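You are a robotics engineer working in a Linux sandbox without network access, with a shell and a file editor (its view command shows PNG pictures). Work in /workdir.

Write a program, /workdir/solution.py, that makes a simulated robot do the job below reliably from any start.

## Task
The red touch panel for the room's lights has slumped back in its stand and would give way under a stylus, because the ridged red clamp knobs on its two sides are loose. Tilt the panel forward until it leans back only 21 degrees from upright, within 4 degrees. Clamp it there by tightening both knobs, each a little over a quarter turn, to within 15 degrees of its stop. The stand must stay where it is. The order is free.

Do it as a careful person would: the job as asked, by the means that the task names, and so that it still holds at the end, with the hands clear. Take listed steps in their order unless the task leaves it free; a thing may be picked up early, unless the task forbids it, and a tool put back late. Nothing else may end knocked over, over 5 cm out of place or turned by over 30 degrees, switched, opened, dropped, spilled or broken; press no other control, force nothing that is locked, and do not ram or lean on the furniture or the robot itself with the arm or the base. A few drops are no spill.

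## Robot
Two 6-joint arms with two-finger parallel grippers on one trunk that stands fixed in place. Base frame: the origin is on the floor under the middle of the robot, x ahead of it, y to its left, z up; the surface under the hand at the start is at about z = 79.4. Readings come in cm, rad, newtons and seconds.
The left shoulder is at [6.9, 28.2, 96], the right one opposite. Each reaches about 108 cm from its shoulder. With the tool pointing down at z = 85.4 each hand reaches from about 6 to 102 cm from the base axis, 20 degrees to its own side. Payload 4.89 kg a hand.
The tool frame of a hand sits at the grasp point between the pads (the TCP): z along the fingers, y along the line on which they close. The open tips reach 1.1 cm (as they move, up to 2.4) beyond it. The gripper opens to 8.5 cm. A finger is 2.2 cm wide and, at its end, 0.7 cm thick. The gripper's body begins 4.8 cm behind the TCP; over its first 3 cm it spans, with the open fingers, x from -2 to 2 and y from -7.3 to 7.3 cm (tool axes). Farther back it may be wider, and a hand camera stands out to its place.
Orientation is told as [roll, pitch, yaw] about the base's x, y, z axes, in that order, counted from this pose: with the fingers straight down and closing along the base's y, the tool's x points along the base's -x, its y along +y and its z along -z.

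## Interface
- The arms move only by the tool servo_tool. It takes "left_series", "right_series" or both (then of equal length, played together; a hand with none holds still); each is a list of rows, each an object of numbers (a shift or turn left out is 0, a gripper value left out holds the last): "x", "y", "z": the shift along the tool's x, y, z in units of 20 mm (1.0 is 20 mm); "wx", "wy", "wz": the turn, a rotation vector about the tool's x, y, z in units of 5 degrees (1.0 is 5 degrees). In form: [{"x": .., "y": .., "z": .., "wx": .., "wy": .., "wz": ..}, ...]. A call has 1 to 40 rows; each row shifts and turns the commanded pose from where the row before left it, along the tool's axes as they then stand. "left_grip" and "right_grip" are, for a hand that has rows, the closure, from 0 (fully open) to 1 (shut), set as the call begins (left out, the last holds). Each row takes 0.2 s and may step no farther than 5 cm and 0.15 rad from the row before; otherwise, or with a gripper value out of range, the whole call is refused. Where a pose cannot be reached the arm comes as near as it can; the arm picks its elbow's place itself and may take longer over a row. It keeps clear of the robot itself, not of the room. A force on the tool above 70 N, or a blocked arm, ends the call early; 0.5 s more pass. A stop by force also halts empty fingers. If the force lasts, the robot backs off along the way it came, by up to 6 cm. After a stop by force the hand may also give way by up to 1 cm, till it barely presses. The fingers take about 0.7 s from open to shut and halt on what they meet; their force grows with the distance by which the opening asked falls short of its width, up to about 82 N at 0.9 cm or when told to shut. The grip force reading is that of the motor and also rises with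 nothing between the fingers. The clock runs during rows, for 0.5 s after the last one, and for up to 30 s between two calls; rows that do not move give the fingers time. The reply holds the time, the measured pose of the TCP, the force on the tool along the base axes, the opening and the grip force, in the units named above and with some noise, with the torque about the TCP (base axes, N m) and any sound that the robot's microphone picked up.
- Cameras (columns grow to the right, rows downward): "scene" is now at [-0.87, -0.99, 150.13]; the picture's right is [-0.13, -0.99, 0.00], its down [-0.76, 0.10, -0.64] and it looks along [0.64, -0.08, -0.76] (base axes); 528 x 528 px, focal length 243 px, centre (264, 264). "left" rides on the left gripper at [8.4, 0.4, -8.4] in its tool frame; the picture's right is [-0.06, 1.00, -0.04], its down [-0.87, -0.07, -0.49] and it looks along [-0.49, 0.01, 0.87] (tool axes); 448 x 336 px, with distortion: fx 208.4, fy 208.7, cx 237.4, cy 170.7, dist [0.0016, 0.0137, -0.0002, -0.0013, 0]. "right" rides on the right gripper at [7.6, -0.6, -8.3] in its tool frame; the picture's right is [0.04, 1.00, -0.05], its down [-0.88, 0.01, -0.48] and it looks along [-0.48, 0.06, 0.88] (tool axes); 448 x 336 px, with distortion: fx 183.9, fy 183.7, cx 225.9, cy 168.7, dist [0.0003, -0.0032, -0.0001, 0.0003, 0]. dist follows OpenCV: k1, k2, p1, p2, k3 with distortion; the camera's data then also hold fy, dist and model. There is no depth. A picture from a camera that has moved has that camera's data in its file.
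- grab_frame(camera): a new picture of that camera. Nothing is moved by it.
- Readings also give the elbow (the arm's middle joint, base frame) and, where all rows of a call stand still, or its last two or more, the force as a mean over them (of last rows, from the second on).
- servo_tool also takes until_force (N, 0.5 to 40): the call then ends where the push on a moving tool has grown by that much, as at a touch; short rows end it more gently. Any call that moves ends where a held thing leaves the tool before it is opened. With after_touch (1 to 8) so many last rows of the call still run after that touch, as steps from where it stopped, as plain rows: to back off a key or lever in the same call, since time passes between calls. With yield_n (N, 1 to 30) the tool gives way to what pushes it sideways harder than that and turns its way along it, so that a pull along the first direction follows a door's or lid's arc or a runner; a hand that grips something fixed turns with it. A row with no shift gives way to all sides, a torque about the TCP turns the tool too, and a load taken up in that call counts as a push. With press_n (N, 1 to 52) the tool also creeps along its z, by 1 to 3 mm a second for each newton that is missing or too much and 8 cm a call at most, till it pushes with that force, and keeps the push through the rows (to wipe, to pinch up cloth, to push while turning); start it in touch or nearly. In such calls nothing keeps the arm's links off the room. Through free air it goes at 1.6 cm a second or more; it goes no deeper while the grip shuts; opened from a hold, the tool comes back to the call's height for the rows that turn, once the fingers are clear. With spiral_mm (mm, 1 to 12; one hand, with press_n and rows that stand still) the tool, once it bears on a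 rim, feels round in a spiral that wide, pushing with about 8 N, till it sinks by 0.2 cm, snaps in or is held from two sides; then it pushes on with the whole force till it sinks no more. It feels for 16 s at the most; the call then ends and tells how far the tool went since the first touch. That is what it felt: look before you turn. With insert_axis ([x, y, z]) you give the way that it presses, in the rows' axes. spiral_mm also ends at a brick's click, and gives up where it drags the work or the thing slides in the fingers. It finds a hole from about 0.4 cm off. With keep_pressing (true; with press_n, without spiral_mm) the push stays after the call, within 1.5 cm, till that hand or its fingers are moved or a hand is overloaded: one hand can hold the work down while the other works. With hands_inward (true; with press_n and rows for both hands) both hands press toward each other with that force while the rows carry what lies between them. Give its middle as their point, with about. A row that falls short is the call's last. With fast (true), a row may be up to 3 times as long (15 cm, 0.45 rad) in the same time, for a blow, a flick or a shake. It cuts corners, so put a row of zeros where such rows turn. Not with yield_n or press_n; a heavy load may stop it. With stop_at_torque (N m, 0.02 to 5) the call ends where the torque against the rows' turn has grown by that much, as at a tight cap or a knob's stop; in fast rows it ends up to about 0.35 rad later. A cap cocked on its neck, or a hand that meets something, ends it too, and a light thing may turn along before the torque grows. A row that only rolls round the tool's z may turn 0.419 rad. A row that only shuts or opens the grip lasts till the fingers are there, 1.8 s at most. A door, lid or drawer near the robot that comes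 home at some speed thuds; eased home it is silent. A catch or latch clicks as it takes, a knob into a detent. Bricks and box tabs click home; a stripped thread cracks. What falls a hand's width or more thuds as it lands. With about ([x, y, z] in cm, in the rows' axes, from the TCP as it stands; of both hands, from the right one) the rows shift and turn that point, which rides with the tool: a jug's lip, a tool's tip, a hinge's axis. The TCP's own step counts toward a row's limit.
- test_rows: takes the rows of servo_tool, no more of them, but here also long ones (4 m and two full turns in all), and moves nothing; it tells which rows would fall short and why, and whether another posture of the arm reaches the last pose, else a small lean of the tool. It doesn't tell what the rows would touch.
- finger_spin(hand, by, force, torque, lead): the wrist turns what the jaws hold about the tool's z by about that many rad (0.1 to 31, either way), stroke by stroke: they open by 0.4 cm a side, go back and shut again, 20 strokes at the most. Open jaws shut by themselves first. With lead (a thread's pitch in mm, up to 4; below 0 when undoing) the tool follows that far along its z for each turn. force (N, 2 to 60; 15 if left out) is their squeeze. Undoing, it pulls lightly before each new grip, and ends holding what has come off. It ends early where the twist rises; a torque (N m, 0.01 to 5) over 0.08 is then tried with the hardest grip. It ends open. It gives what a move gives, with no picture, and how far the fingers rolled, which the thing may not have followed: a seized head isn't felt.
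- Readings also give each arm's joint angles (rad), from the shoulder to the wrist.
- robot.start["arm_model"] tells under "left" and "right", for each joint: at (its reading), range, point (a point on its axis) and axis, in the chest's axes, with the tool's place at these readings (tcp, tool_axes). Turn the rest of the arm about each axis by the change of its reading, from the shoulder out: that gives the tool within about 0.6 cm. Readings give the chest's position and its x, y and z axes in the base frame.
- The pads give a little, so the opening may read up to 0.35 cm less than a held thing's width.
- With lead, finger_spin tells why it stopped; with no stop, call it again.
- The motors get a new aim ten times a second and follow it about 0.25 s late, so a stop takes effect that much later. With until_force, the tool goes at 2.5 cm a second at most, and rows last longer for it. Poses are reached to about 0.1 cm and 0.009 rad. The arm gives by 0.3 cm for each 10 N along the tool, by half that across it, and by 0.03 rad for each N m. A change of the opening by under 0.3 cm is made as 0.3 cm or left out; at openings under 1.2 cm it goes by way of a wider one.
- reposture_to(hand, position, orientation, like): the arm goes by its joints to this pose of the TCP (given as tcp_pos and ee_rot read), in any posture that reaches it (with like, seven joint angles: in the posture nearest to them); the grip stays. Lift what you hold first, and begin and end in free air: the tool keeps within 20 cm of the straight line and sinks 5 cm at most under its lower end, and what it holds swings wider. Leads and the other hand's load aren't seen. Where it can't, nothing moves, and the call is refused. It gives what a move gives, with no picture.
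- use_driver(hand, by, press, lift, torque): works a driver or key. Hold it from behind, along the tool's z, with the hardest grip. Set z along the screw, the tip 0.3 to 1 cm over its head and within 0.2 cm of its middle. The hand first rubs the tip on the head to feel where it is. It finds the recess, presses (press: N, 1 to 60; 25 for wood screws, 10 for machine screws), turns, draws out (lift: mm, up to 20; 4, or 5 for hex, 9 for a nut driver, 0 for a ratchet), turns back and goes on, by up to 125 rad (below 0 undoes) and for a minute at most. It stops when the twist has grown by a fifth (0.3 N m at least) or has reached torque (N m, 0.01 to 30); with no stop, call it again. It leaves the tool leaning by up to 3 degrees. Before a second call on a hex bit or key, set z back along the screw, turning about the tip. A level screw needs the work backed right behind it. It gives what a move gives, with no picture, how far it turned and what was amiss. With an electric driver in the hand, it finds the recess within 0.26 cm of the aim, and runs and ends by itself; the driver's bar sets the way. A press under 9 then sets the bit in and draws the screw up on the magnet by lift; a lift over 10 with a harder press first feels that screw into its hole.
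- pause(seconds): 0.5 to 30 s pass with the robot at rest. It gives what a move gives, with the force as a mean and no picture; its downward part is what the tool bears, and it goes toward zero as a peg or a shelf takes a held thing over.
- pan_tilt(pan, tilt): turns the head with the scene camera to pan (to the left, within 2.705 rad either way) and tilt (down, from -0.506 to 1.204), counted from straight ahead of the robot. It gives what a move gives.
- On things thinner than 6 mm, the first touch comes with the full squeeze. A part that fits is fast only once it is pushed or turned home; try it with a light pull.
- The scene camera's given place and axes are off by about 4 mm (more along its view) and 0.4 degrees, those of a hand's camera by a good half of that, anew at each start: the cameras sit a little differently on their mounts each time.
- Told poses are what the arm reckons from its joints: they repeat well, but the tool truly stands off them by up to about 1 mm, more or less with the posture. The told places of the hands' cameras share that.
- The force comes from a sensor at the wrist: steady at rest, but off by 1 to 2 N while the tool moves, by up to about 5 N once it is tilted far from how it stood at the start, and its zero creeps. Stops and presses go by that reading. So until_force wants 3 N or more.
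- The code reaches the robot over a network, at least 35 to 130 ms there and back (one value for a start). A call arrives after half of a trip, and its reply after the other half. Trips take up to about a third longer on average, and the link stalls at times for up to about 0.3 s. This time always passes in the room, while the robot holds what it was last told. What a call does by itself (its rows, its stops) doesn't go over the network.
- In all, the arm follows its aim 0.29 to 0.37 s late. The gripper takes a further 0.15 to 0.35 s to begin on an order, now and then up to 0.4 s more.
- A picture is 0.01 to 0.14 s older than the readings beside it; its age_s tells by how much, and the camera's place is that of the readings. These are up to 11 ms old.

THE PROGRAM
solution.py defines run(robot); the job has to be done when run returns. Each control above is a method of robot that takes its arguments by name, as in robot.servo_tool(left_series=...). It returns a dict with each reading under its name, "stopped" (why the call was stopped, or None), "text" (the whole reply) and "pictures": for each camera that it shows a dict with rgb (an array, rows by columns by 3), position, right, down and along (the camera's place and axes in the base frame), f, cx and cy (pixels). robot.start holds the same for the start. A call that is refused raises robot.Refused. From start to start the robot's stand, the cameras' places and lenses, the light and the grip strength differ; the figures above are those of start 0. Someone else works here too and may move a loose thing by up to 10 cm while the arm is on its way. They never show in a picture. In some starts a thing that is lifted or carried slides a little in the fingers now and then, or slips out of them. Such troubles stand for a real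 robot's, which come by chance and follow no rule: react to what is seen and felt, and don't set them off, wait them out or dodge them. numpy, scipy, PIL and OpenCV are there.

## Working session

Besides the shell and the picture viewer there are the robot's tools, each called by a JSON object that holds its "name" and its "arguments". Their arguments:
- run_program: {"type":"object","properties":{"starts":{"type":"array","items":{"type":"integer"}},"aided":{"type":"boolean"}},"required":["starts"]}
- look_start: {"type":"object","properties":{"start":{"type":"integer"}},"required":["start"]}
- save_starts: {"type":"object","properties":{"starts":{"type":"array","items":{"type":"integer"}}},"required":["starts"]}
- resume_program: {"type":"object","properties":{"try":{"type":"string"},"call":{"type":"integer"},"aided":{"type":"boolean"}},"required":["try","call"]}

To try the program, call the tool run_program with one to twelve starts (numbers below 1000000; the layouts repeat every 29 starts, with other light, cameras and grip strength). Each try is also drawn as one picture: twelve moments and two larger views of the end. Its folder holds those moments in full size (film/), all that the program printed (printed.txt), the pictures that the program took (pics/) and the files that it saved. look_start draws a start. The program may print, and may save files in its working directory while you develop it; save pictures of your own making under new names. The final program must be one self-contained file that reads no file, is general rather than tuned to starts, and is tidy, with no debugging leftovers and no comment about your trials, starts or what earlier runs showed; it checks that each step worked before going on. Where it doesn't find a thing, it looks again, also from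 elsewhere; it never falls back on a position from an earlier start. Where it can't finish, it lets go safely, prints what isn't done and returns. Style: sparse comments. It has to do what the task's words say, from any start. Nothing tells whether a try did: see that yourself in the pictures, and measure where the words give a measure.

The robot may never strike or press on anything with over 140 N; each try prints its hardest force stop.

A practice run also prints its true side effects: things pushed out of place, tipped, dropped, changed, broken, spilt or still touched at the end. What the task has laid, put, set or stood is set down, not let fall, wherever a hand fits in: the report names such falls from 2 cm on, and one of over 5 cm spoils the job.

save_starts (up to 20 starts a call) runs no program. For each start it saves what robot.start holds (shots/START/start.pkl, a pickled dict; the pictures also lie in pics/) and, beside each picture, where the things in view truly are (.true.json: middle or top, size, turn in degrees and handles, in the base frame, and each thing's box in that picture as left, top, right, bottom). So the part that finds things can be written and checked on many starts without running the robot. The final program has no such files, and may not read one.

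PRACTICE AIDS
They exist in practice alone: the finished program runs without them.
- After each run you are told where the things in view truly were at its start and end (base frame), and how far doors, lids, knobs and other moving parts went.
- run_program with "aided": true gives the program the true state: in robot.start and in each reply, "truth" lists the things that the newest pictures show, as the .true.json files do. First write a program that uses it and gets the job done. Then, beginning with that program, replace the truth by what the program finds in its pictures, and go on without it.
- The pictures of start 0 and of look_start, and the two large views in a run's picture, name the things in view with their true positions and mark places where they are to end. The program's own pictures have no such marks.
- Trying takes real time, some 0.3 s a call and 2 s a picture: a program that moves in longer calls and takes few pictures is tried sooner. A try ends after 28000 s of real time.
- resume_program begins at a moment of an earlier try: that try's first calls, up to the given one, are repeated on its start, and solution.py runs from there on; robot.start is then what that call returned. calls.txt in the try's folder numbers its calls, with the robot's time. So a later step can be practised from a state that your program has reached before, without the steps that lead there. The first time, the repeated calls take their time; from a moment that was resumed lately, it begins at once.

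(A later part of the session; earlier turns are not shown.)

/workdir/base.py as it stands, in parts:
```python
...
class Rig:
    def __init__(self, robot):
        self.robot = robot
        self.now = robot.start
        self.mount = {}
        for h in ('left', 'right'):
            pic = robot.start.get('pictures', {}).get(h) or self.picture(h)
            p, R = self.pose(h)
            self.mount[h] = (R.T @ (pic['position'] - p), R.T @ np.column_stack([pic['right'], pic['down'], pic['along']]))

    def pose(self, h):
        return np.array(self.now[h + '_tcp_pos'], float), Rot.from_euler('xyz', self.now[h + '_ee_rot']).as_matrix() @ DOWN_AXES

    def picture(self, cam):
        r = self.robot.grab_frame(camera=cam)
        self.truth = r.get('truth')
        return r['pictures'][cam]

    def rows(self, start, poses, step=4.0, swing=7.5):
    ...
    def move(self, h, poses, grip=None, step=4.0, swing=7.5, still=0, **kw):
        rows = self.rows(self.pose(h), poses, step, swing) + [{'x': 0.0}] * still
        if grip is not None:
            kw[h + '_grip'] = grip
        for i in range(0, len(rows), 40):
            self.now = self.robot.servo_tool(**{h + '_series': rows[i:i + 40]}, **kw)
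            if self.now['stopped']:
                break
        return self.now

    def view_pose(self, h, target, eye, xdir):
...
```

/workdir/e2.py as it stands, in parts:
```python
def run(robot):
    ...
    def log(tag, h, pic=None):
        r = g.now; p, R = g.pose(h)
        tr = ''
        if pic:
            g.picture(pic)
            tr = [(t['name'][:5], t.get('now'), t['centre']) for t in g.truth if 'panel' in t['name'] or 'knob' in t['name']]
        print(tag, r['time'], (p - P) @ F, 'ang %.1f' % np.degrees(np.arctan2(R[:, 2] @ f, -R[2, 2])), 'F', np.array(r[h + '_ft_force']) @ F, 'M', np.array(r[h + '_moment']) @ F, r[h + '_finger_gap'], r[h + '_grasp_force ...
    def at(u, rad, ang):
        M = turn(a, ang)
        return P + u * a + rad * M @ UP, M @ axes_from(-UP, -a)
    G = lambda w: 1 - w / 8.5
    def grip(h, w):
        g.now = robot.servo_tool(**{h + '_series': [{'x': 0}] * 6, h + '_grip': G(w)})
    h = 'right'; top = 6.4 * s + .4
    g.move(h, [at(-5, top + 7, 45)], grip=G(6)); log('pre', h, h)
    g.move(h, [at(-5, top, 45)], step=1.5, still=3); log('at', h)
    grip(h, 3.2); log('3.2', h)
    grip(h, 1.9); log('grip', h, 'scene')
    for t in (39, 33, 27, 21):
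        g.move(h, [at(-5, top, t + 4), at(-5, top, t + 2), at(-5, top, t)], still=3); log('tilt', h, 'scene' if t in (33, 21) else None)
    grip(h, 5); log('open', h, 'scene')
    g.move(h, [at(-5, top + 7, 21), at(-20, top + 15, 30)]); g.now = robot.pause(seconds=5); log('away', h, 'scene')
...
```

{"name": "run_program", "arguments": {"starts": [0], "aided": true}}

```text
start 0: the program ran to its end; ended at 47 s after 34 calls; force stops 0; side effects: mouse is still touched; tilt knob left is still touched; picture: runs/003_start0/film.png
truly, at the start (base frame, cm): touch panel middle [76.9, -2.2, 87.1], turned to 45.0 degrees (shut 21.0, open 50.0); left clamp knob middle [86.4, 2.8, 87.2], turned to 100.0 degrees (shut 0.0, open 120.0); right clamp knob middle [67.6, -7.3, 87.2], turned to 100.0 degrees (shut 0.0, open 120.0); lid middle [92.2, 32.1, 101.8], turned -95.0 degrees; computer mouse middle [79.7, 35.7, 81.5], turned -89.0 degrees; stylus middle [71.2, 23.7, 79.7], turned -105.0 degrees; water bottle middle [92.2, 32.1, 90.8], turned -95.0 degrees; sponge middle [67.4, -39.4, 81.2]; tin lid middle [94.9, 13.3, 87.6], turned -32.0 degrees; panel stand middle [77.0, -2.2, 83.9], turned -152.0 degrees; tea tin middle [94.9, 13.3, 83.7], turned -32.0 degrees
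truly, at the end (base frame, cm): touch panel middle [77.0, -2.6, 87.1], turned to 21.6 degrees (shut 21.0, open 50.0); left clamp knob middle [86.4, 2.6, 87.2], turned to 60.6 degrees (shut 0.0, open 120.0); right clamp knob middle [67.8, -7.9, 87.2], turned to 100.0 degrees (shut 0.0, open 120.0); panel stand middle [77.1, -2.6, 83.9], turned -151.0 degrees; tin lid middle [94.9, 13.3, 87.6], turned -32.0 degrees; tea tin middle [94.9, 13.3, 83.7], turned -32.0 degrees; sticker middle [102.3, -7.2, 88.6], turned -95.0 degrees; mute button middle [102.5, -5.4, 95.5], slid to -0.0 (shut 0.0, open 0.2); battery power button middle [102.3, -7.3, 95.5], slid to -0.0 (shut 0.0, open 0.2); water bottle middle [92.2, 32.1, 90.8], turned -95.0 degrees; sponge middle [67.4, -39.4, 81.2]; lid middle [92.2, 32.1, 101.8], turned -95.0 degrees; computer mouse middle [81.2, 36.0, 81.9], turned -86.0 degrees; backup battery middle [118.6, -9.0, 93.0], turned -95.0 degrees
truly, parts that move: touch panel turns from 21 (shut) to 50 (open) degrees: 45 at the start, 21.6 to 46.3 on the way, 21.6 at the end; left clamp knob turns from 0 (shut) to 120 (open) degrees: 100 at the start, 60.6 to 100 on the way, 60.6 at the end; right clamp knob turns from 0 (shut) to 120 (open) degrees: 100 at the start, 100 to 100 on the way, 100 at the end; mute button slides from 0 (shut) to 2 (open) mm: -0 at the start, -0 to -0 on the way, -0 at the end; battery power button slides from 0 (shut) to 2 (open) mm: -0 at the start, -0 to -0 on the way, -0 at the end; test button slides from 0 (shut) to 2 (open) mm: -0 at the start, -0 to -0 on the way, -0 at the end
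ch', 21.6, [76.9, -2.3, 87.1]), ('left ', 100.0, [86.4, 2.7, 87.2]), ('right', 100.0, [67.6, -7.4, 87.2]), ('panel', None, [77.0, -2.3, 83.9])]
open 19.8 [-4.99 -2.46  6.38] ang 21.1 F [-0.28 -0.53 -0.7 ] M [ 0.11 -0.06  0.  ] 4.99 0.0 None [] [('touch', 21.6, [76.9, -2.3, 87.1]), ('left ', 100.0, [86.4, 2.7, 87.2]), ('right', 100.0, [67.6, -7.4, 87.2]), ('panel', None, [77.0, -2.3, 83.9])]
away 27.5 [-19.99 -10.71  18.75] ang 29.5 F [-0.77 -0.38 -1.1 ] M [ 0.14 -0.11 -0.04] 4.99 0.1 None [] [('touch', 21.6, [76.9, -2.3, 87.1]), ('left ', 100.0, [86.4, 2.7, 87.2]), ('right', 100.0, [67.6, -7.4, 87.2]), ('panel', None, [77.0, -2.3, 83.9])]
pre 29.8 [11.29  8.01 13.83] ang -29.7 F [-1.27 -0.68  1.6 ] M [ 0.17 -0.14  0.12] 6.04 0.2 None [] [('touch', 21.6, [76.9, -2.3, 87.1]), ('left ', 100.0, [86.4, 2.7, 87.2]), ('right', 100.0, [67.6, -7.4, 87.2]), ('panel', None, [77.0, -2.3, 83.9])]
pre 32.3 [11.28  2.45  4.4 ] ang -30.1 F [-1.2 -1.4  2.1] M [ 0.32 -0.12  0.13] 6.04 0.1 None [] 
at 35.4 [11.28  0.23  0.43] ang -30.1 F [-1.67 -0.58  1.9 ] M [ 0.2  -0.18  0.17] 6.04 0.1 None [] [('touch', 21.6, [76.9, -2.3, 87.1]), ('left ', 100.0, [86.4, 2.7, 87.2]), ('right', 100.0, [67.6, -7.4, 87.2]), ('panel', None, [77.0, -2.3, 83.9])]
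grip 37.9 [11.28  0.24  0.44] ang -30.1 F [-1.5  -0.67  1.9 ] M [ 0.23 -0.15  0.14] 3.43 39.6 None [] [('touch', 21.6, [76.9, -2.3, 87.1]), ('left ', 100.0, [86.4, 2.7, 87.2]), ('right', 100.0, [67.6, -7.4, 87.2]), ('panel', None, [77.0, -2.3, 83.9])]
turn 40.1 [11.3   0.42  0.36] ang -39.9 F [-2.46 -1.63  3.6 ] M [ 0.43 -0.14  0.33] 3.43 39.4 None [] [('touch', 21.6, [77.0, -2.3, 87.1]), ('left ', 90.3, [86.4, 2.7, 87.2]), ('right', 100.0, [67.7, -7.5, 87.2]), ('panel', None, [77.0, -2.4, 83.9])]
turn 42.2 [11.26  0.32  0.28] ang -50.0 F [-2.25 -1.86  3.6 ] M [ 0.54 -0.19  0.39] 3.43 39.4 None [] [('touch', 21.6, [77.0, -2.4, 87.1]), ('left ', 80.2, [86.4, 2.6, 87.2]), ('right', 100.0, [67.6, -7.6, 87.2]), ('panel', None, [77.0, -2.5, 83.9])]
turn 44.3 [11.3   0.42  0.32] ang -60.3 F [-2.63 -2.56  3.8 ] M [ 0.61 -0.15  0.6 ] 3.43 39.4 None [] [('touch', 21.6, [77.0, -2.4, 87.1]), ('left ', 69.9, [86.5, 2.6, 87.3]), ('right', 100.0, [67.7, -7.7, 87.2]), ('panel', None, [77.1, -2.5, 84.0])]
turn 46.5 [11.25  0.42  0.15] ang -69.7 F [-2.24 -1.63  5.  ] M [ 0.72 -0.09  0.52] 3.43 39.8 None [] [('touch', 21.6, [77.0, -2.6, 87.1]), ('left ', 60.6, [86.4, 2.6, 87.2]), ('right', 100.0, [67.8, -7.9, 87.2]), ('panel', None, [77.1, -2.6, 83.9])]
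```

```bash
cd /workdir; head -9 runs/003_start0/printed.txt; ls runs/003_start0/pics/*.png; cat > mont.py <<'E'
import sys,cv2,numpy as np
out=sys.argv[1];cols=int(sys.argv[2]);w=int(sys.argv[3]);ims=[]
for f in sys.argv[4:]:
    im=cv2.imread(f)
    if im.shape[0]==im.shape[1]: im=im[:396]
    im=cv2.resize(im,(w,w*3//4),interpolation=cv2.INTER_CUBIC if w>im.shape[1] else cv2.INTER_AREA);cv2.putText(im,f.replace('runs/','').replace('pics/',''),(4,14),0,.45,(255,255,255),1);ims.append(im)
while len(ims)%cols: ims.append(ims[0]*0)
cv2.imwrite(out,np.vstack([np.hstack(ims[i:i+cols]) for i in range(0,len(ims),cols)]))
E
cd runs/003_start0/pics; python3 /workdir/mont.py /workdir/m1.png 2 800 $(ls *left.png | tail -6 | head -1) $(ls *.png | tail -3)
```

```text
pre 2.3 [-4.99 -9.73  9.81] ang 45.2 F [-1.17 -0.28 -1.3 ] M [ 0.18 -0.12 -0.1 ] 6.04 0.0 None [] [('touch', 45.0, [76.9, -2.2, 87.1]), ('left ', 100.0, [86.4, 2.8, 87.2]), ('right', 100.0, [67.6, -7.3, 87.2]), ('panel', None, [77.0, -2.2, 83.9])]
at 4.6 [-4.97 -4.88  4.76] ang 44.7 F [-1.17 -0.28 -1.6 ] M [ 0.2  -0.13 -0.11] 6.04 0.1 None [] 
3.2 6.9 [-4.97 -4.88  4.75] ang 44.7 F [-1.13 -0.41 -1.7 ] M [ 0.22 -0.13 -0.1 ] 3.24 0.1 None [] 
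grip 9.4 [-4.97 -4.85  4.84] ang 45.1 F [-0.5  1.4  1.4] M [ 0.47 -0.13 -0.04] 2.38 30.7 None [] [('touch', 46.3, [76.9, -2.2, 87.1]), ('left ', 100.0, [86.4, 2.8, 87.2]), ('right', 100.0, [67.6, -7.4, 87.2]), ('panel', None, [77.0, -2.2, 83.9])]
tilt 11.3 [-4.99 -4.36  5.33] ang 39.1 F [-1.54  0.94  3.  ] M [ 0.46 -0.17 -0.06] 2.38 29.6 None [] 
tilt 13.2 [-5.   -3.74  5.75] ang 33.0 F [-0.49 -0.07  3.7 ] M [ 0.38 -0.15  0.05] 2.3 29.2 None [] [('touch', 33.8, [76.9, -2.3, 87.1]), ('left ', 100.0, [86.4, 2.7, 87.2]), ('right', 100.0, [67.6, -7.4, 87.2]), ('panel', None, [77.0, -2.3, 83.9])]
tilt 15.1 [-5.01 -3.1   6.1 ] ang 26.9 F [ 0.21 -0.45  3.9 ] M [ 0.27 -0.03 -0.25] 2.3 29.3 None [] 
tilt 17.0 [-4.99 -2.46  6.39] ang 21.0 F [ 0.75 -1.77  6.7 ] M [ 0.24  0.07 -0.18] 2.3 29.4 None [] [('touch', 21.6, [76.9, -2.3, 87.1]), ('left ', 100.0, [86.4, 2.7, 87.2]), ('right', 100.0, [67.6, -7.4, 87.2]), ('panel', None, [77.0, -2.3, 83.9])]
open 19.8 [-4.99 -2.46  6.38] ang 21.1 F [-0.28 -0.53 -0.7 ] M [ 0.11 -0.06  0.  ] 4.99 0.0 None [] [('touch', 21.6, [76.9, -2.3, 87.1]), ('left ', 100.0, [86.4, 2.7, 87.2]), ('right', 100.0, [67.6, -7.4, 87.2]), ('panel', None, [77.0, -2.3, 83.9])]
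runs/003_start0/pics/000_left.png
runs/003_start0/pics/000_right.png
runs/003_start0/pics/000_scene.png
runs/003_start0/pics/002_right.png
runs/003_start0/pics/007_scene.png
runs/003_start0/pics/010_scene.png
runs/003_start0/pics/013_scene.png
runs/003_start0/pics/015_scene.png
runs/003_start0/pics/019_scene.png
runs/003_start0/pics/021_left.png
runs/003_start0/pics/025_left.png
runs/003_start0/pics/027_left.png
runs/003_start0/pics/029_left.png
runs/003_start0/pics/032_left.png
runs/003_start0/pics/034_left.png
runs/003_start0/pics/036_left.png
runs/003_start0/pics/037_scene.png
runs/003_start0/pics/038_right.png
```

View /workdir/m1.png

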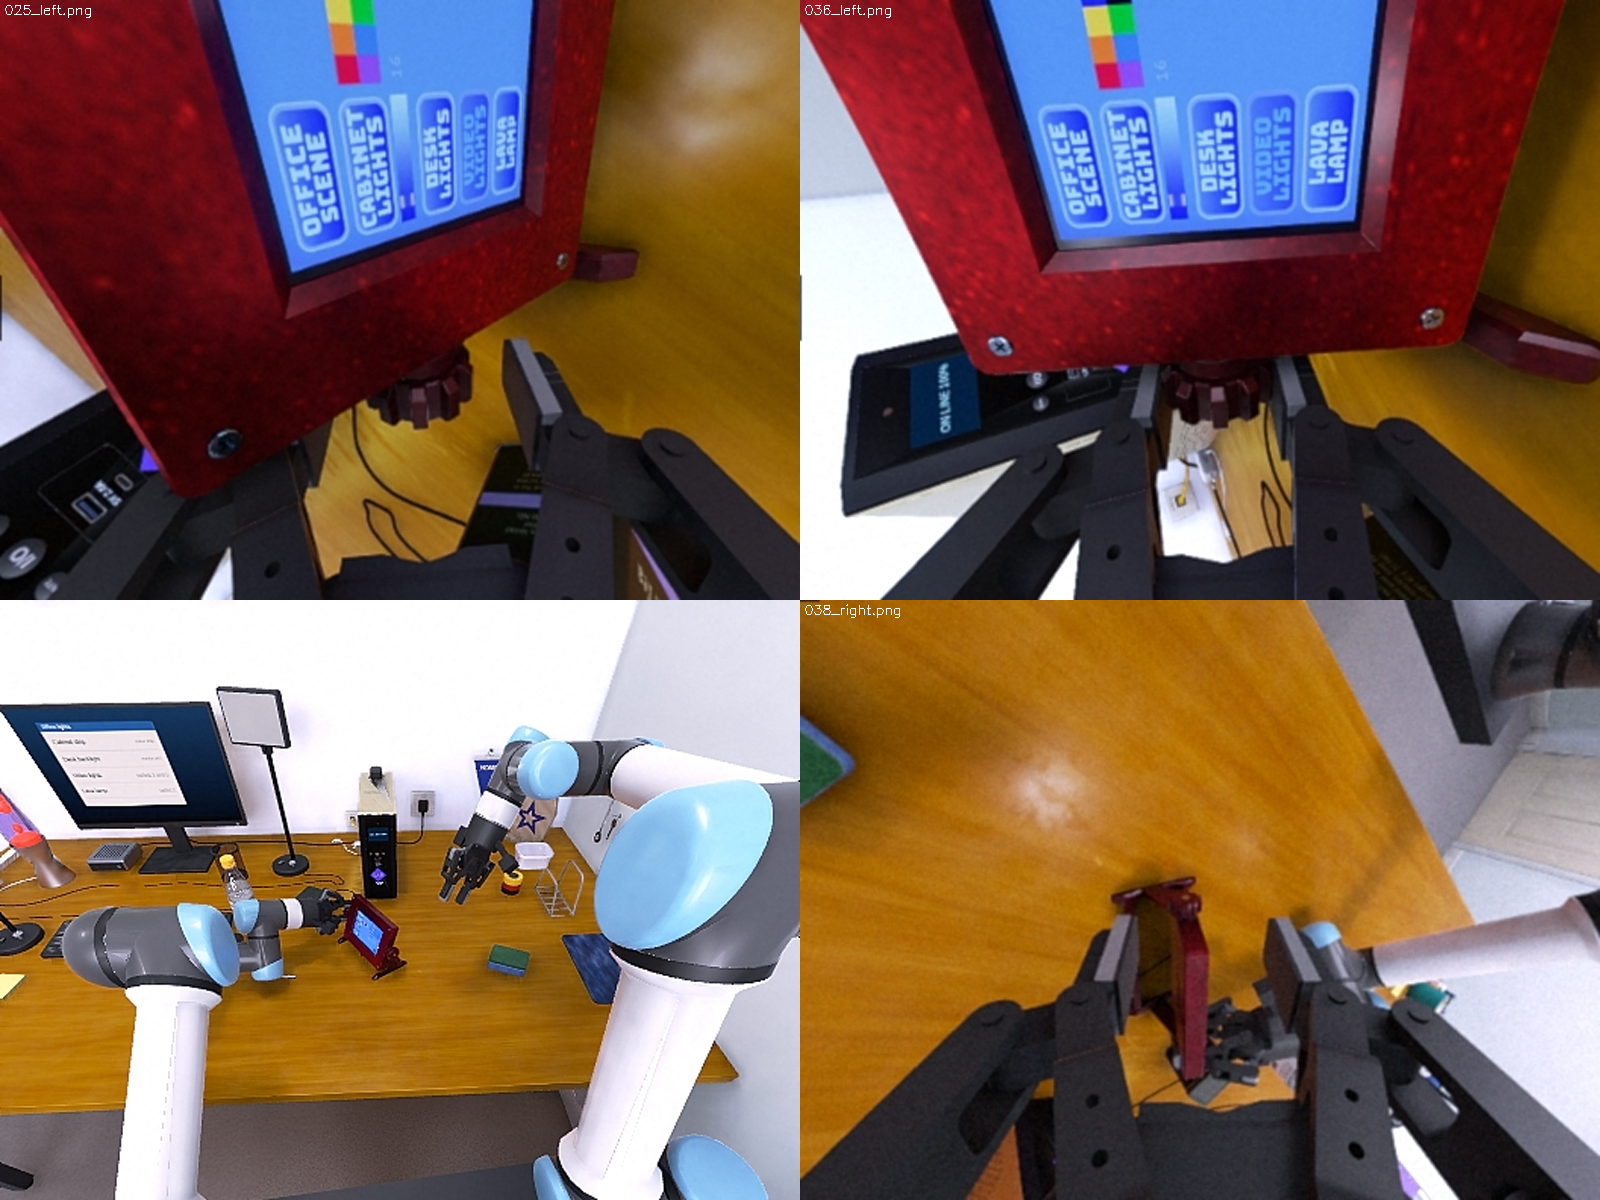

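```bash
cd /workdir; python3 - <<'E'
s=open('base.py').read()
s=s.replace("        self.mount = {}\n","        self.mount = {}\n        self.aim = {h: self.pose(h) for h in ('left', 'right')}\n")
s=s.replace("rows = self.rows(self.pose(h), poses, step, swing) +","rows = self.rows(self.aim[h], poses, step, swing) +")
s=s.replace("                break\n        return self.now","                break\n        self.aim[h] = self.pose(h) if self.now['stopped'] else poses[-1]\n        return self.now")
open('base.py','w').write(s)
e=open('e2.py').read()
e=e[:e.index("    h = 'right'; top")]
open('ehead.py','w').write(e)
E
cat > e3.py <<'E'
    h = 'right'; top = 6.4 * s + .4
    g.move(h, [at(-4, top + 7, 45)], grip=G(6)); log('pre', h)
    g.move(h, [at(-4, top, 45)], step=1.5, still=3); log('at', h)
    grip(h, 1.6); log('grip', h)
    g.move(h, [at(-4, top, t) for t in range(43, 20, -2)], still=3); log('tilt', h, h)
    g.move(h, [at(-4, top - .15, 21)], still=3); log('press', h)
    for i in range(3):
        grip(h, 1.6); log('hold', h)
    h = 'left'; u = 9.05 * s + 2.4
    g.move(h, [at(u, 16, -20)], grip=G(5.5)); log('pre', h)
    g.move(h, [at(u, 5, -20)], step=2, still=3); log('pre', h)
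    g.move(h, [at(u, .8, -20)], step=1, until_force=8, still=3); log('at', h, h)
    for k in range(4):
        grip(h, 2.7); log('grip', h)
        for t in ([-30, -40, -50] if k < 3 else [-24, -28, -32, -36, -40]):
            t0 = np.degrees(np.arctan2(g.aim[h][1][:, 2] @ f, -g.aim[h][1][2, 2]))
            g.move(h, [at(u, .8, x) for x in np.linspace(t0, t, 5)[1:]], still=4); log('turn', h, h if t == -50 or k == 3 else None); log('     other', 'right')
        if k < 3:
            grip(h, 5); log('open', h)
            g.move(h, [at(u, .8, x) for x in np.linspace(t, -20, 7)[1:]], still=3); log('back', h)
    g.picture('scene')
    grip(h, 5); log('open', h, h); grip(h, 2.7); log('hold', h)
    h = 'right'
    grip(h, 5.5); log('open', h)
    g.move(h, [at(-4, top + 5, 21), at(-u, top + 5, 10), at(-u, 10, -15), at(-u, 5, -15)], step=2)
    g.move(h, [at(-u, .8, -15)], step=1, until_force=8, still=3); log('at', h, h)
    for k in range(2):
        grip(h, 2.7); log('grip', h)
        for t in ([0, 15, 30, 45] if k < 1 else [0, 10, 19, 23, 27, 31, 35]):
            t0 = np.degrees(np.arctan2(g.aim[h][1][:, 2] @ f, -g.aim[h][1][2, 2]))
            g.move(h, [at(-u, .8, x) for x in np.linspace(t0, t, 5)[1:]], still=4); log('turn', h, h if t > 20 else None); log('     other', 'left')
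        grip(h, 5); log('open', h)
        if k < 1:
            g.move(h, [at(-u, .8, x) for x in np.linspace(t, -15, 12)[1:]], still=3); log('back', h)
    g.picture('scene')
    g.move(h, [at(-u, 14, t)], step=2)
    grip('left', 5); g.move('left', [at(u, 14, -40)], step=2); log('end', 'left', 'left')
E
cat base.py ehead.py e3.py > solution.py; echo "    print('.' * 3000)" >> solution.py
```

```text
(no output)
```

{"name": "run_program", "arguments": {"starts": [2], "aided": true}}

```text
start 2: the program ran to its end; ended at 149 s after 80 calls; force stops 0; side effects: none; picture: runs/004_start2/film.png
truly, at the start (base frame, cm): touch panel middle [80.1, -3.8, 77.9], turned to 45.0 degrees (shut 21.0, open 50.0); left clamp knob middle [88.7, 0.7, 78.0], turned to 100.0 degrees (shut 0.0, open 120.0); right clamp knob middle [71.7, -8.5, 78.0], turned to 100.0 degrees (shut 0.0, open 120.0); sponge middle [72.6, -40.9, 72.6]; stylus middle [74.5, 19.8, 71.2], turned -50.0 degrees
truly, at the end (base frame, cm): touch panel middle [80.2, -3.9, 77.9], turned to 21.3 degrees (shut 21.0, open 50.0); left clamp knob middle [88.8, 0.4, 78.0], turned to 0.0 degrees (shut 0.0, open 120.0); right clamp knob middle [71.7, -8.5, 78.0], turned to 0.0 degrees (shut 0.0, open 120.0); tin lid middle [96.4, 10.2, 78.9], turned -32.0 degrees; tea tin middle [96.4, 10.2, 75.1], turned -32.0 degrees; panel stand middle [80.3, -4.0, 75.0], turned -153.0 degrees; water bottle middle [94.0, 27.1, 81.2], turned -95.0 degrees; stylus middle [74.5, 19.8, 71.2], turned -50.0 degrees; mute button middle [103.2, -6.7, 85.5], slid to -0.0 (shut 0.0, open 0.1); battery power button middle [103.0, -8.4, 85.5], slid to -0.0 (shut 0.0, open 0.1); test button middle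 [102.9, -10.1, 85.5], slid to -0.0 (shut 0.0, open 0.1); sticker middle [103.0, -8.4, 79.2], turned -95.0 degrees; computer mouse middle [82.7, 30.4, 72.9], turned -89.0 degrees; sponge middle [72.6, -40.9, 72.6]; backup battery middle [117.7, -10.0, 83.2], turned -95.0 degrees; far dimmer dial middle [122.4, 17.7, 73.8], turned to 0.0 degrees (shut -120.0, open 120.0)
truly, parts that move: touch panel turns from 21 (shut) to 50 (open) degrees: 45 at the start, 21.2 to 46.7 on the way, 21.3 at the end; left clamp knob turns from 0 (shut) to 120 (open) degrees: 100 at the start, -0 to 100.6 on the way, 0 at the end; right clamp knob turns from 0 (shut) to 120 (open) degrees: 100 at the start, -0 to 100 on the way, 0 at the end; battery power button slides from 0 (shut) to 1 (open) mm: -0 at the start, -0 to -0 on the way, -0 at the end; far dimmer dial turns from -120 (shut) to 120 (open) degrees: 0 at the start, 0 to 0 on the way, 0 at the end; far light head turns from -20 (shut) to 30 (open) degrees: 0 at the start, 0 to 0 on the way, 0 at the end; mute button slides from 0 (shut) to 1 (open) mm: -0 at the start, -0 to -0 on the way, -0 at the end; test button slides from 0 (shut) to 1 (open) mm: -0 at the start, -0 to -0 on the way, -0 at the end
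................................................................................................................................................................................................................................................................................................................................................................................................................................................................................................................................................................................................................................................................................................................................................................................................................................................................................................................................................................................................................................................................................................................................................................................................................................................................................................................................................................................................................................................................................................................................................................................................................................................................................................................................................................................................................................................................................................................................................................................................................................................................................................................................................................................................................................................................................................................................................................................................................................................................................................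...................................................................................................
```

```bash
cd /workdir; sed -e "s/ None \[\]//; s/, ('panel'.*//; s/  */ /g" runs/004_start2/printed.txt | head -n -1
```

```text
pre 2.5 [-4. -9.3 9.4] ang 44.8 F [-0.26 0.37 0.1 ] M [-0.16 -0.1 -0.09] 6.04 0.2 
at 4.9 [-3.99 -4.39 4.45] ang 44.9 F [-0.86 -0.33 0.5 ] M [-0.13 -0.11 -0.16] 6.04 0.0 
grip 7.7 [-4. -4.42 4.4 ] ang 44.8 F [-1.95 -2.13 1.3 ] M [-0.03 -0.09 -0.09] 2.13 43.8 
tilt 11.4 [-4.03 -2.29 5.87] ang 21.1 F [-0.34 -0.84 -0.9 ] M [ 0.03 -0.09 -0.06] 2.13 44.4 [('touch', 22.7, [80.1, -3.9, 77.9]), ('left ', 100.0, [88.7, 0.5, 78.0]), ('right', 100.0, [71.7, -8.6, 78.0])
press 14.0 [-3.98 -2.2 5.86] ang 21.1 F [-2.77 -2.59 6.6 ] M [-0.02 0.33 0.08] 2.13 43.2 
hold 15.9 [-3.98 -2.18 5.86] ang 21.2 F [-4.25 -2.59 5.6 ] M [ 0.12 -0.46 -0.09] 2.13 43.5 
hold 17.9 [-3.98 -2.18 5.86] ang 21.2 F [-3.54 -1.5 5.8 ] M [ 0.02 -0.58 -0.08] 2.13 43.5 
hold 19.8 [-3.99 -2.18 5.87] ang 21.2 F [-2.14 -1.23 4.3 ] M [-0.03 -0.79 -0.18] 2.13 43.1 
pre 22.6 [10.47 5.44 15.05] ang -19.7 F [-0.98 0.08 0.1 ] M [-0.06 -0.15 0.07] 5.53 0.1 
pre 25.1 [10.47 1.65 4.71] ang -19.9 F [-0.82 0.79 0.1 ] M [-0.1 -0.14 0.07] 5.53 0.0 
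at 28.2 [10.5 0.25 0.8 ] ang -19.9 F [-0.79 0.43 0.5 ] M [-0.05 -0.11 0.07] 5.53 0.1 [('touch', 21.3, [80.2, -3.9, 77.9]), ('left ', 100.0, [88.7, 0.6, 78.0]), ('right', 100.0, [71.8, -8.6, 78.0])
grip 30.8 [10.45 0.28 0.84] ang -19.9 F [-2.51 1.24 2.1 ] M [-0.06 -0.26 0.02] 3.15 29.8 
turn 33.1 [10.51 0.42 0.79] ang -30.0 F [-1.13 1.07 0.5 ] M [-0.03 -0.11 0.05] 3.15 30.2 
 other 33.1 [-3.97 -2.16 5.88] ang 21.3 F [-3.27 -1.42 6.4 ] M [ 0.16 -0.13 -0.02] 2.13 43.1 
turn 35.5 [10.5 0.51 0.67] ang -40.0 F [-1.53 1.17 0.1 ] M [-0.14 -0.54 0.11] 3.15 29.8 
 other 35.5 [-3.97 -2.16 5.86] ang 21.2 F [-1.8 -1.64 6.9 ] M [0.07 0.36 0.17] 2.13 43.0 
turn 37.8 [10.5 0.57 0.58] ang -50.0 F [-0.23 1.04 0.3 ] M [-0.17 0.06 0.58] 3.15 29.9 [('touch', 21.3, [80.2, -3.9, 77.9]), ('left ', 70.6, [88.7, 0.6, 78.0]), ('right', 100.0, [71.8, -8.6, 78.0])
 other 37.8 [-3.97 -2.18 5.86] ang 21.2 F [-1.23 -0.81 4.1 ] M [-0.09 -0.85 -0.42] 2.13 43.2 
open 40.4 [10.49 0.58 0.59] ang -50.0 F [-1.29 1.61 0.3 ] M [-0.14 -0.16 0.2 ] 5.04 0.1 
back 43.0 [10.52 0.22 0.86] ang -20.0 F [-0.62 0.33 0.2 ] M [-0.03 -0.08 0.06] 5.04 0.1 
grip 45.4 [10.48 0.25 0.89] ang -20.0 F [-1.9 0.69 1.3 ] M [-0.1 -0.37 0.04] 3.12 29.8 
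turn 47.7 [10.49 0.39 0.82] ang -29.9 F [-0.25 3.32 0.1 ] M [-0.05 -0.19 0.14] 3.12 29.2 
 other 47.7 [-4.03 -2.16 5.86] ang 21.2 F [-6.18 -1.54 7.2 ] M [-0.04 -0.48 -0.23] 2.13 42.6 
turn 50.0 [10.5 0.48 0.72] ang -40.0 F [-0.41 2.38 0.7 ] M [ 0.03 -0.26 0.05] 3.12 29.1 
 other 50.0 [-4.01 -2.18 5.86] ang 21.2 F [-5.13 -2.34 5.9 ] M [-0. -0.47 -0.09] 2.13 42.6 
turn 52.4 [10.52 0.55 0.6 ] ang -49.8 F [-0.12 3.14 1. ] M [ 0.04 -0.2 0.03] 3.12 29.2 [('touch', 21.2, [80.2, -4.0, 77.9]), ('left ', 41.3, [88.7, 0.5, 78.0]), ('right', 100.0, [71.7, -8.6, 78.0])
 other 52.4 [-4. -2.21 5.86] ang 21.2 F [-3.28 -1.86 7.9 ] M [-0.12 0.51 0.16] 2.13 42.8 
open 55.0 [10.5 0.55 0.61] ang -50.2 F [-1.44 1.12 0.6 ] M [-0.07 -0.18 0.2 ] 5.04 0.1 
back 57.6 [10.51 0.15 0.92] ang -20.1 F [-0.83 0.56 -0.1 ] M [-0.1 -0.1 0.05] 5.04 0.0 
grip 60.1 [10.5 0.2 0.93] ang -20.1 F [-0.55 0.87 0. ] M [-0.13 0.05 0.16] 3.12 28.8 
turn 62.5 [10.45 0.35 0.86] ang -30.1 F [2.47 0.37 0.3 ] M [-0.22 -0.1 0.22] 3.12 30.2 
 other 62.5 [-4.01 -2.2 5.84] ang 21.2 F [-5.3 -0.77 4.8 ] M [-0.07 -0.82 -0.21] 2.13 42.8 
turn 64.8 [10.48 0.43 0.74] ang -39.9 F [-0.11 3.58 0.2 ] M [-0.11 -0.5 -0.11] 3.12 29.9 
 other 64.8 [-4.01 -2.23 5.83] ang 21.1 F [-4.03 -2.82 6.8 ] M [ 0.05 0.26 -0.04] 2.13 43.3 
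turn 67.2 [10.51 0.52 0.63] ang -49.7 F [0.75 3.91 0.2 ] M [-0.16 -0.24 0.32] 3.12 29.4 [('touch', 21.2, [80.2, -4.0, 77.9]), ('left ', 11.3, [88.8, 0.4, 78.0]), ('right', 100.0, [71.8, -8.6, 78.0])
 other 67.2 [-3.97 -2.24 5.83] ang 21.1 F [-3.91 -3.23 5.1 ] M [ 0. -0.92 -0.43] 2.13 42.9 
open 69.6 [10.48 0.54 0.73] ang -49.8 F [-1.64 1.8 0.8 ] M [-0.12 -0.18 0.22] 5.04 0.1 
back 72.2 [10.55 0.17 0.94] ang -20.1 F [-0.93 0.39 0.3 ] M [-0.04 -0.14 0.03] 5.04 0.1 
grip 74.7 [10.51 0.15 0.97] ang -20.1 F [0.92 2.12 0.4 ] M [ 0.04 -0.12 -0.07] 3.15 29.9 
turn 77.1 [10.57 0.2 0.94] ang -24.0 F [-2.22 2. 0.6 ] M [ 0.18 -0.11 -0.09] 3.15 29.9 [('touch', 21.3, [80.2, -4.0, 77.9]), ('left ', 7.4, [88.8, 0.5, 78.0]), ('right', 100.0, [71.8, -8.6, 78.0])
 other 77.1 [-3.99 -2.24 5.81] ang 21.2 F [-1.64 -2.41 6. ] M [ 0.05 0.07 -0.03] 2.13 43.4 
turn 79.5 [10.54 0.27 0.91] ang -27.8 F [0.44 1.24 0.6 ] M [-0.31 -0.32 0.01] 3.15 29.5 [('touch', 21.3, [80.2, -4.0, 77.9]), ('left ', 3.7, [88.8, 0.4, 78.0]), ('right', 100.0, [71.7, -8.6, 78.0])
 other 79.5 [-4.01 -2.24 5.81] ang 21.2 F [-3.16 -2.27 5.8 ] M [ 0.08 -0.57 -0.1 ] 2.13 43.1 
turn 81.9 [10.5 0.31 0.88] ang -31.7 F [-0.62 1.59 0.4 ] M [ 0.07 -0. 0.09] 3.15 29.6 [('touch', 21.3, [80.2, -4.0, 77.9]), ('left ', 0.0, [88.7, 0.4, 78.0]), ('right', 100.0, [71.7, -8.6, 78.0])
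 other 81.9 [-4.05 -2.24 5.81] ang 21.1 F [-3.02 -2.01 6. ] M [-0.06 0.09 -0.09] 2.13 43.1 
turn 84.3 [10.52 0.29 0.82] ang -35.4 F [-0.5 1.18 0.5 ] M [-0.12 -0.35 0.09] 3.15 30.2 [('touch', 21.3, [80.2, -4.1, 77.9]), ('left ', -0.0, [88.8, 0.4, 78.0]), ('right', 100.0, [71.8, -8.7, 78.0])
 other 84.3 [-4.01 -2.28 5.84] ang 20.9 F [-1.9 -3.29 6.6 ] M [0.05 0.41 0.15] 2.13 43.4 
turn 86.7 [10.52 0.31 0.77] ang -39.4 F [-1.15 1.65 0.3 ] M [ 0.48 -0.29 -0.13] 3.15 30.4 [('touch', 21.3, [80.2, -4.1, 77.9]), ('left ', -0.0, [88.8, 0.4, 78.0]), ('right', 100.0, [71.8, -8.7, 78.0])
 other 86.7 [-4.01 -2.29 5.85] ang 20.9 F [-1.86 -3.65 9.9 ] M [-0.15 0.82 0.57] 2.13 42.8 
open 89.2 [10.5 0.34 0.89] ang -39.8 F [-0.86 1.15 0.1 ] M [-0.15 -0.12 0.12] 5.07 0.1 [('touch', 21.3, [80.2, -4.0, 77.9]), ('left ', 0.0, [88.7, 0.5, 78.0]), ('right', 100.0, [71.7, -8.6, 78.0])
hold 91.8 [10.52 0.36 0.73] ang -39.7 F [-0.07 3.22 0.1 ] M [ 0.1 -0.12 0.01] 3.12 30.8 
open 96.1 [-3.97 -2.27 5.94] ang 20.7 F [-0.19 -0.35 -0.2 ] M [ 0.02 -0.03 -0.02] 5.57 0.1 
at 102.7 [-10.6 0.25 0.86] ang -15.1 F [-0.18 -0.13 0.7 ] M [ 0.04 -0. 0.05] 5.57 0.1 [('touch', 21.3, [80.3, -4.0, 77.9]), ('left ', -0.0, [88.8, 0.4, 78.0]), ('right', 100.0, [71.8, -8.7, 78.0])
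grip 105.3 [-10.59 0.23 0.88] ang -15.1 F [-0.28 -0.3 0.4 ] M [0.05 0.02 0.01] 3.15 29.9 
turn 107.7 [-10.6 0. 0.91] ang -0.0 F [-1.36 -0.63 0.1 ] M [-0.04 -0.16 -0.07] 3.15 30.3 
 other 107.7 [10.55 0.31 0.77] ang -39.7 F [-0. 2.73 0.3 ] M [-0.11 -0.26 0.02] 3.15 30.5 
turn 110.1 [-10.6 -0.24 0.89] ang 14.9 F [-0.48 -1.1 0.3 ] M [-0.1 -0.15 -0.24] 3.15 30.3 
 other 110.1 [10.53 0.3 0.77] ang -39.7 F [-1.12 2.77 0.3 ] M [-0.1 -0.32 0.06] 3.15 30.7 
turn 112.4 [-10.61 -0.45 0.78] ang 29.9 F [-0.67 -1.23 -0.2 ] M [-0.11 -0.09 -0.27] 3.15 29.6 [('touch', 21.3, [80.2, -4.0, 77.9]), ('left ', -0.0, [88.8, 0.4, 78.0]), ('right', 53.9, [71.7, -8.5, 78.0])
 other 112.4 [10.53 0.3 0.78] ang -39.7 F [-0.94 2.67 0.4 ] M [-0.06 -0.34 0.04] 3.15 30.8 
turn 114.9 [-10.6 -0.56 0.65] ang 44.7 F [-1.9 -0.56 0.4 ] M [-0.23 -0.05 -0.19] 3.15 29.1 [('touch', 21.3, [80.2, -3.9, 77.9]), ('left ', -0.0, [88.8, 0.4, 78.0]), ('right', 39.1, [71.7, -8.4, 78.0])
 other 114.9 [10.55 0.32 0.79] ang -39.6 F [0.04 2.59 0.6 ] M [-0.05 -0.39 -0.08] 3.15 30.6 
open 117.3 [-10.59 -0.57 0.65] ang 45.0 F [-0.58 -0.03 0.2 ] M [-0.13 -0.08 -0.12] 5.04 0.2 
back 120.8 [-10.58 0.27 0.99] ang -14.9 F [ 0.04 -0.14 0.1 ] M [0.05 0.02 0.03] 5.04 0.1 
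grip 123.2 [-10.58 0.27 1. ] ang -14.9 F [-0.45 -0.21 0. ] M [ 0.04 -0.07 0.22] 3.12 29.2 
turn 125.5 [-10.59 0.08 1.05] ang -0.3 F [-1.74 -1.11 3.2 ] M [-0.12 -0.25 -0.11] 3.12 29.4 
 other 125.5 [10.53 0.31 0.76] ang -39.7 F [-1.19 2.01 0.5 ] M [-0.04 -0.29 0.02] 3.15 30.3 
turn 127.9 [-10.58 -0.1 1.01] ang 9.8 F [-0.77 -1.63 0.7 ] M [-0.14 -0.07 -0.06] 3.12 29.1 
 other 127.9 [10.53 0.3 0.77] ang -39.7 F [-0.7 3.33 0.3 ] M [ 0.05 -0.22 -0.14] 3.15 30.3 
turn 130.2 [-10.56 -0.24 0.99] ang 18.7 F [-2. -2.22 1.1 ] M [-0.32 -0.1 -0.3 ] 3.12 29.8 
 other 130.2 [10.53 0.35 0.79] ang -39.5 F [-0.12 3.14 0.4 ] M [ 0.05 -0.31 0.03] 3.15 30.6 
turn 132.6 [-10.56 -0.28 0.97] ang 22.5 F [-3.24 -3.25 1.9 ] M [-0.21 -0.23 -0.42] 3.12 29.3 [('touch', 21.3, [80.2, -3.9, 77.9]), ('left ', -0.0, [88.8, 0.4, 78.0]), ('right', 1.8, [71.7, -8.4, 78.0])
 other 132.6 [10.53 0.35 0.78] ang -39.6 F [0.16 3.44 0.5 ] M [ 0.03 -0.29 -0.02] 3.15 30.0 
turn 135.0 [-10.58 -0.33 0.98] ang 25.7 F [-0.11 -2.1 3. ] M [-0.77 -0.02 -0.19] 3.12 29.4 [('touch', 21.3, [80.2, -3.9, 78.0]), ('left ', -0.0, [88.8, 0.4, 78.0]), ('right', -0.0, [71.6, -8.4, 78.0])
 other 135.0 [10.5 0.37 0.81] ang -39.0 F [-0.71 2.89 0.4 ] M [ 0.4 -0.29 -0.06] 3.15 30.3 
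turn 137.4 [-10.61 -0.32 0.9 ] ang 29.6 F [-2.62 -2.11 1. ] M [-0.82 0.02 -0.21] 3.15 30.6 [('touch', 21.3, [80.1, -3.9, 78.0]), ('left ', -0.0, [88.8, 0.4, 78.1]), ('right', -0.0, [71.6, -8.4, 78.1])
 other 137.4 [10.49 0.36 0.84] ang -38.8 F [-0.83 2.04 0.2 ] M [ 0.47 -0.31 -0.04] 3.15 30.0 
turn 139.8 [-10.59 -0.39 0.86] ang 33.8 F [-2.31 -0.91 0. ] M [-0.66 -0.1 -0.2 ] 3.15 30.8 [('touch', 21.3, [80.2, -3.9, 78.0]), ('left ', -0.0, [88.8, 0.4, 78.1]), ('right', -0.0, [71.6, -8.4, 78.1])
 other 139.8 [10.5 0.38 0.85] ang -38.8 F [-0.45 2.74 0.8 ] M [ 0.4 -0.29 -0.03] 3.15 29.9 
open 142.2 [-10.52 -0.3 0.82] ang 34.9 F [-0.5 -0.3 0.1] M [-0.07 -0.08 -0.07] 5.04 0.0 
end 149.1 [10.53 8.79 10.94] ang -39.9 F [-1.13 1.07 0. ] M [-0.13 -0.16 0.15] 5.04 0.1 [('touch', 21.3, [80.2, -3.9, 77.9]), ('left ', 0.0, [88.8, 0.4, 78.0]), ('right', 0.0, [71.7, -8.5, 78.0])
```

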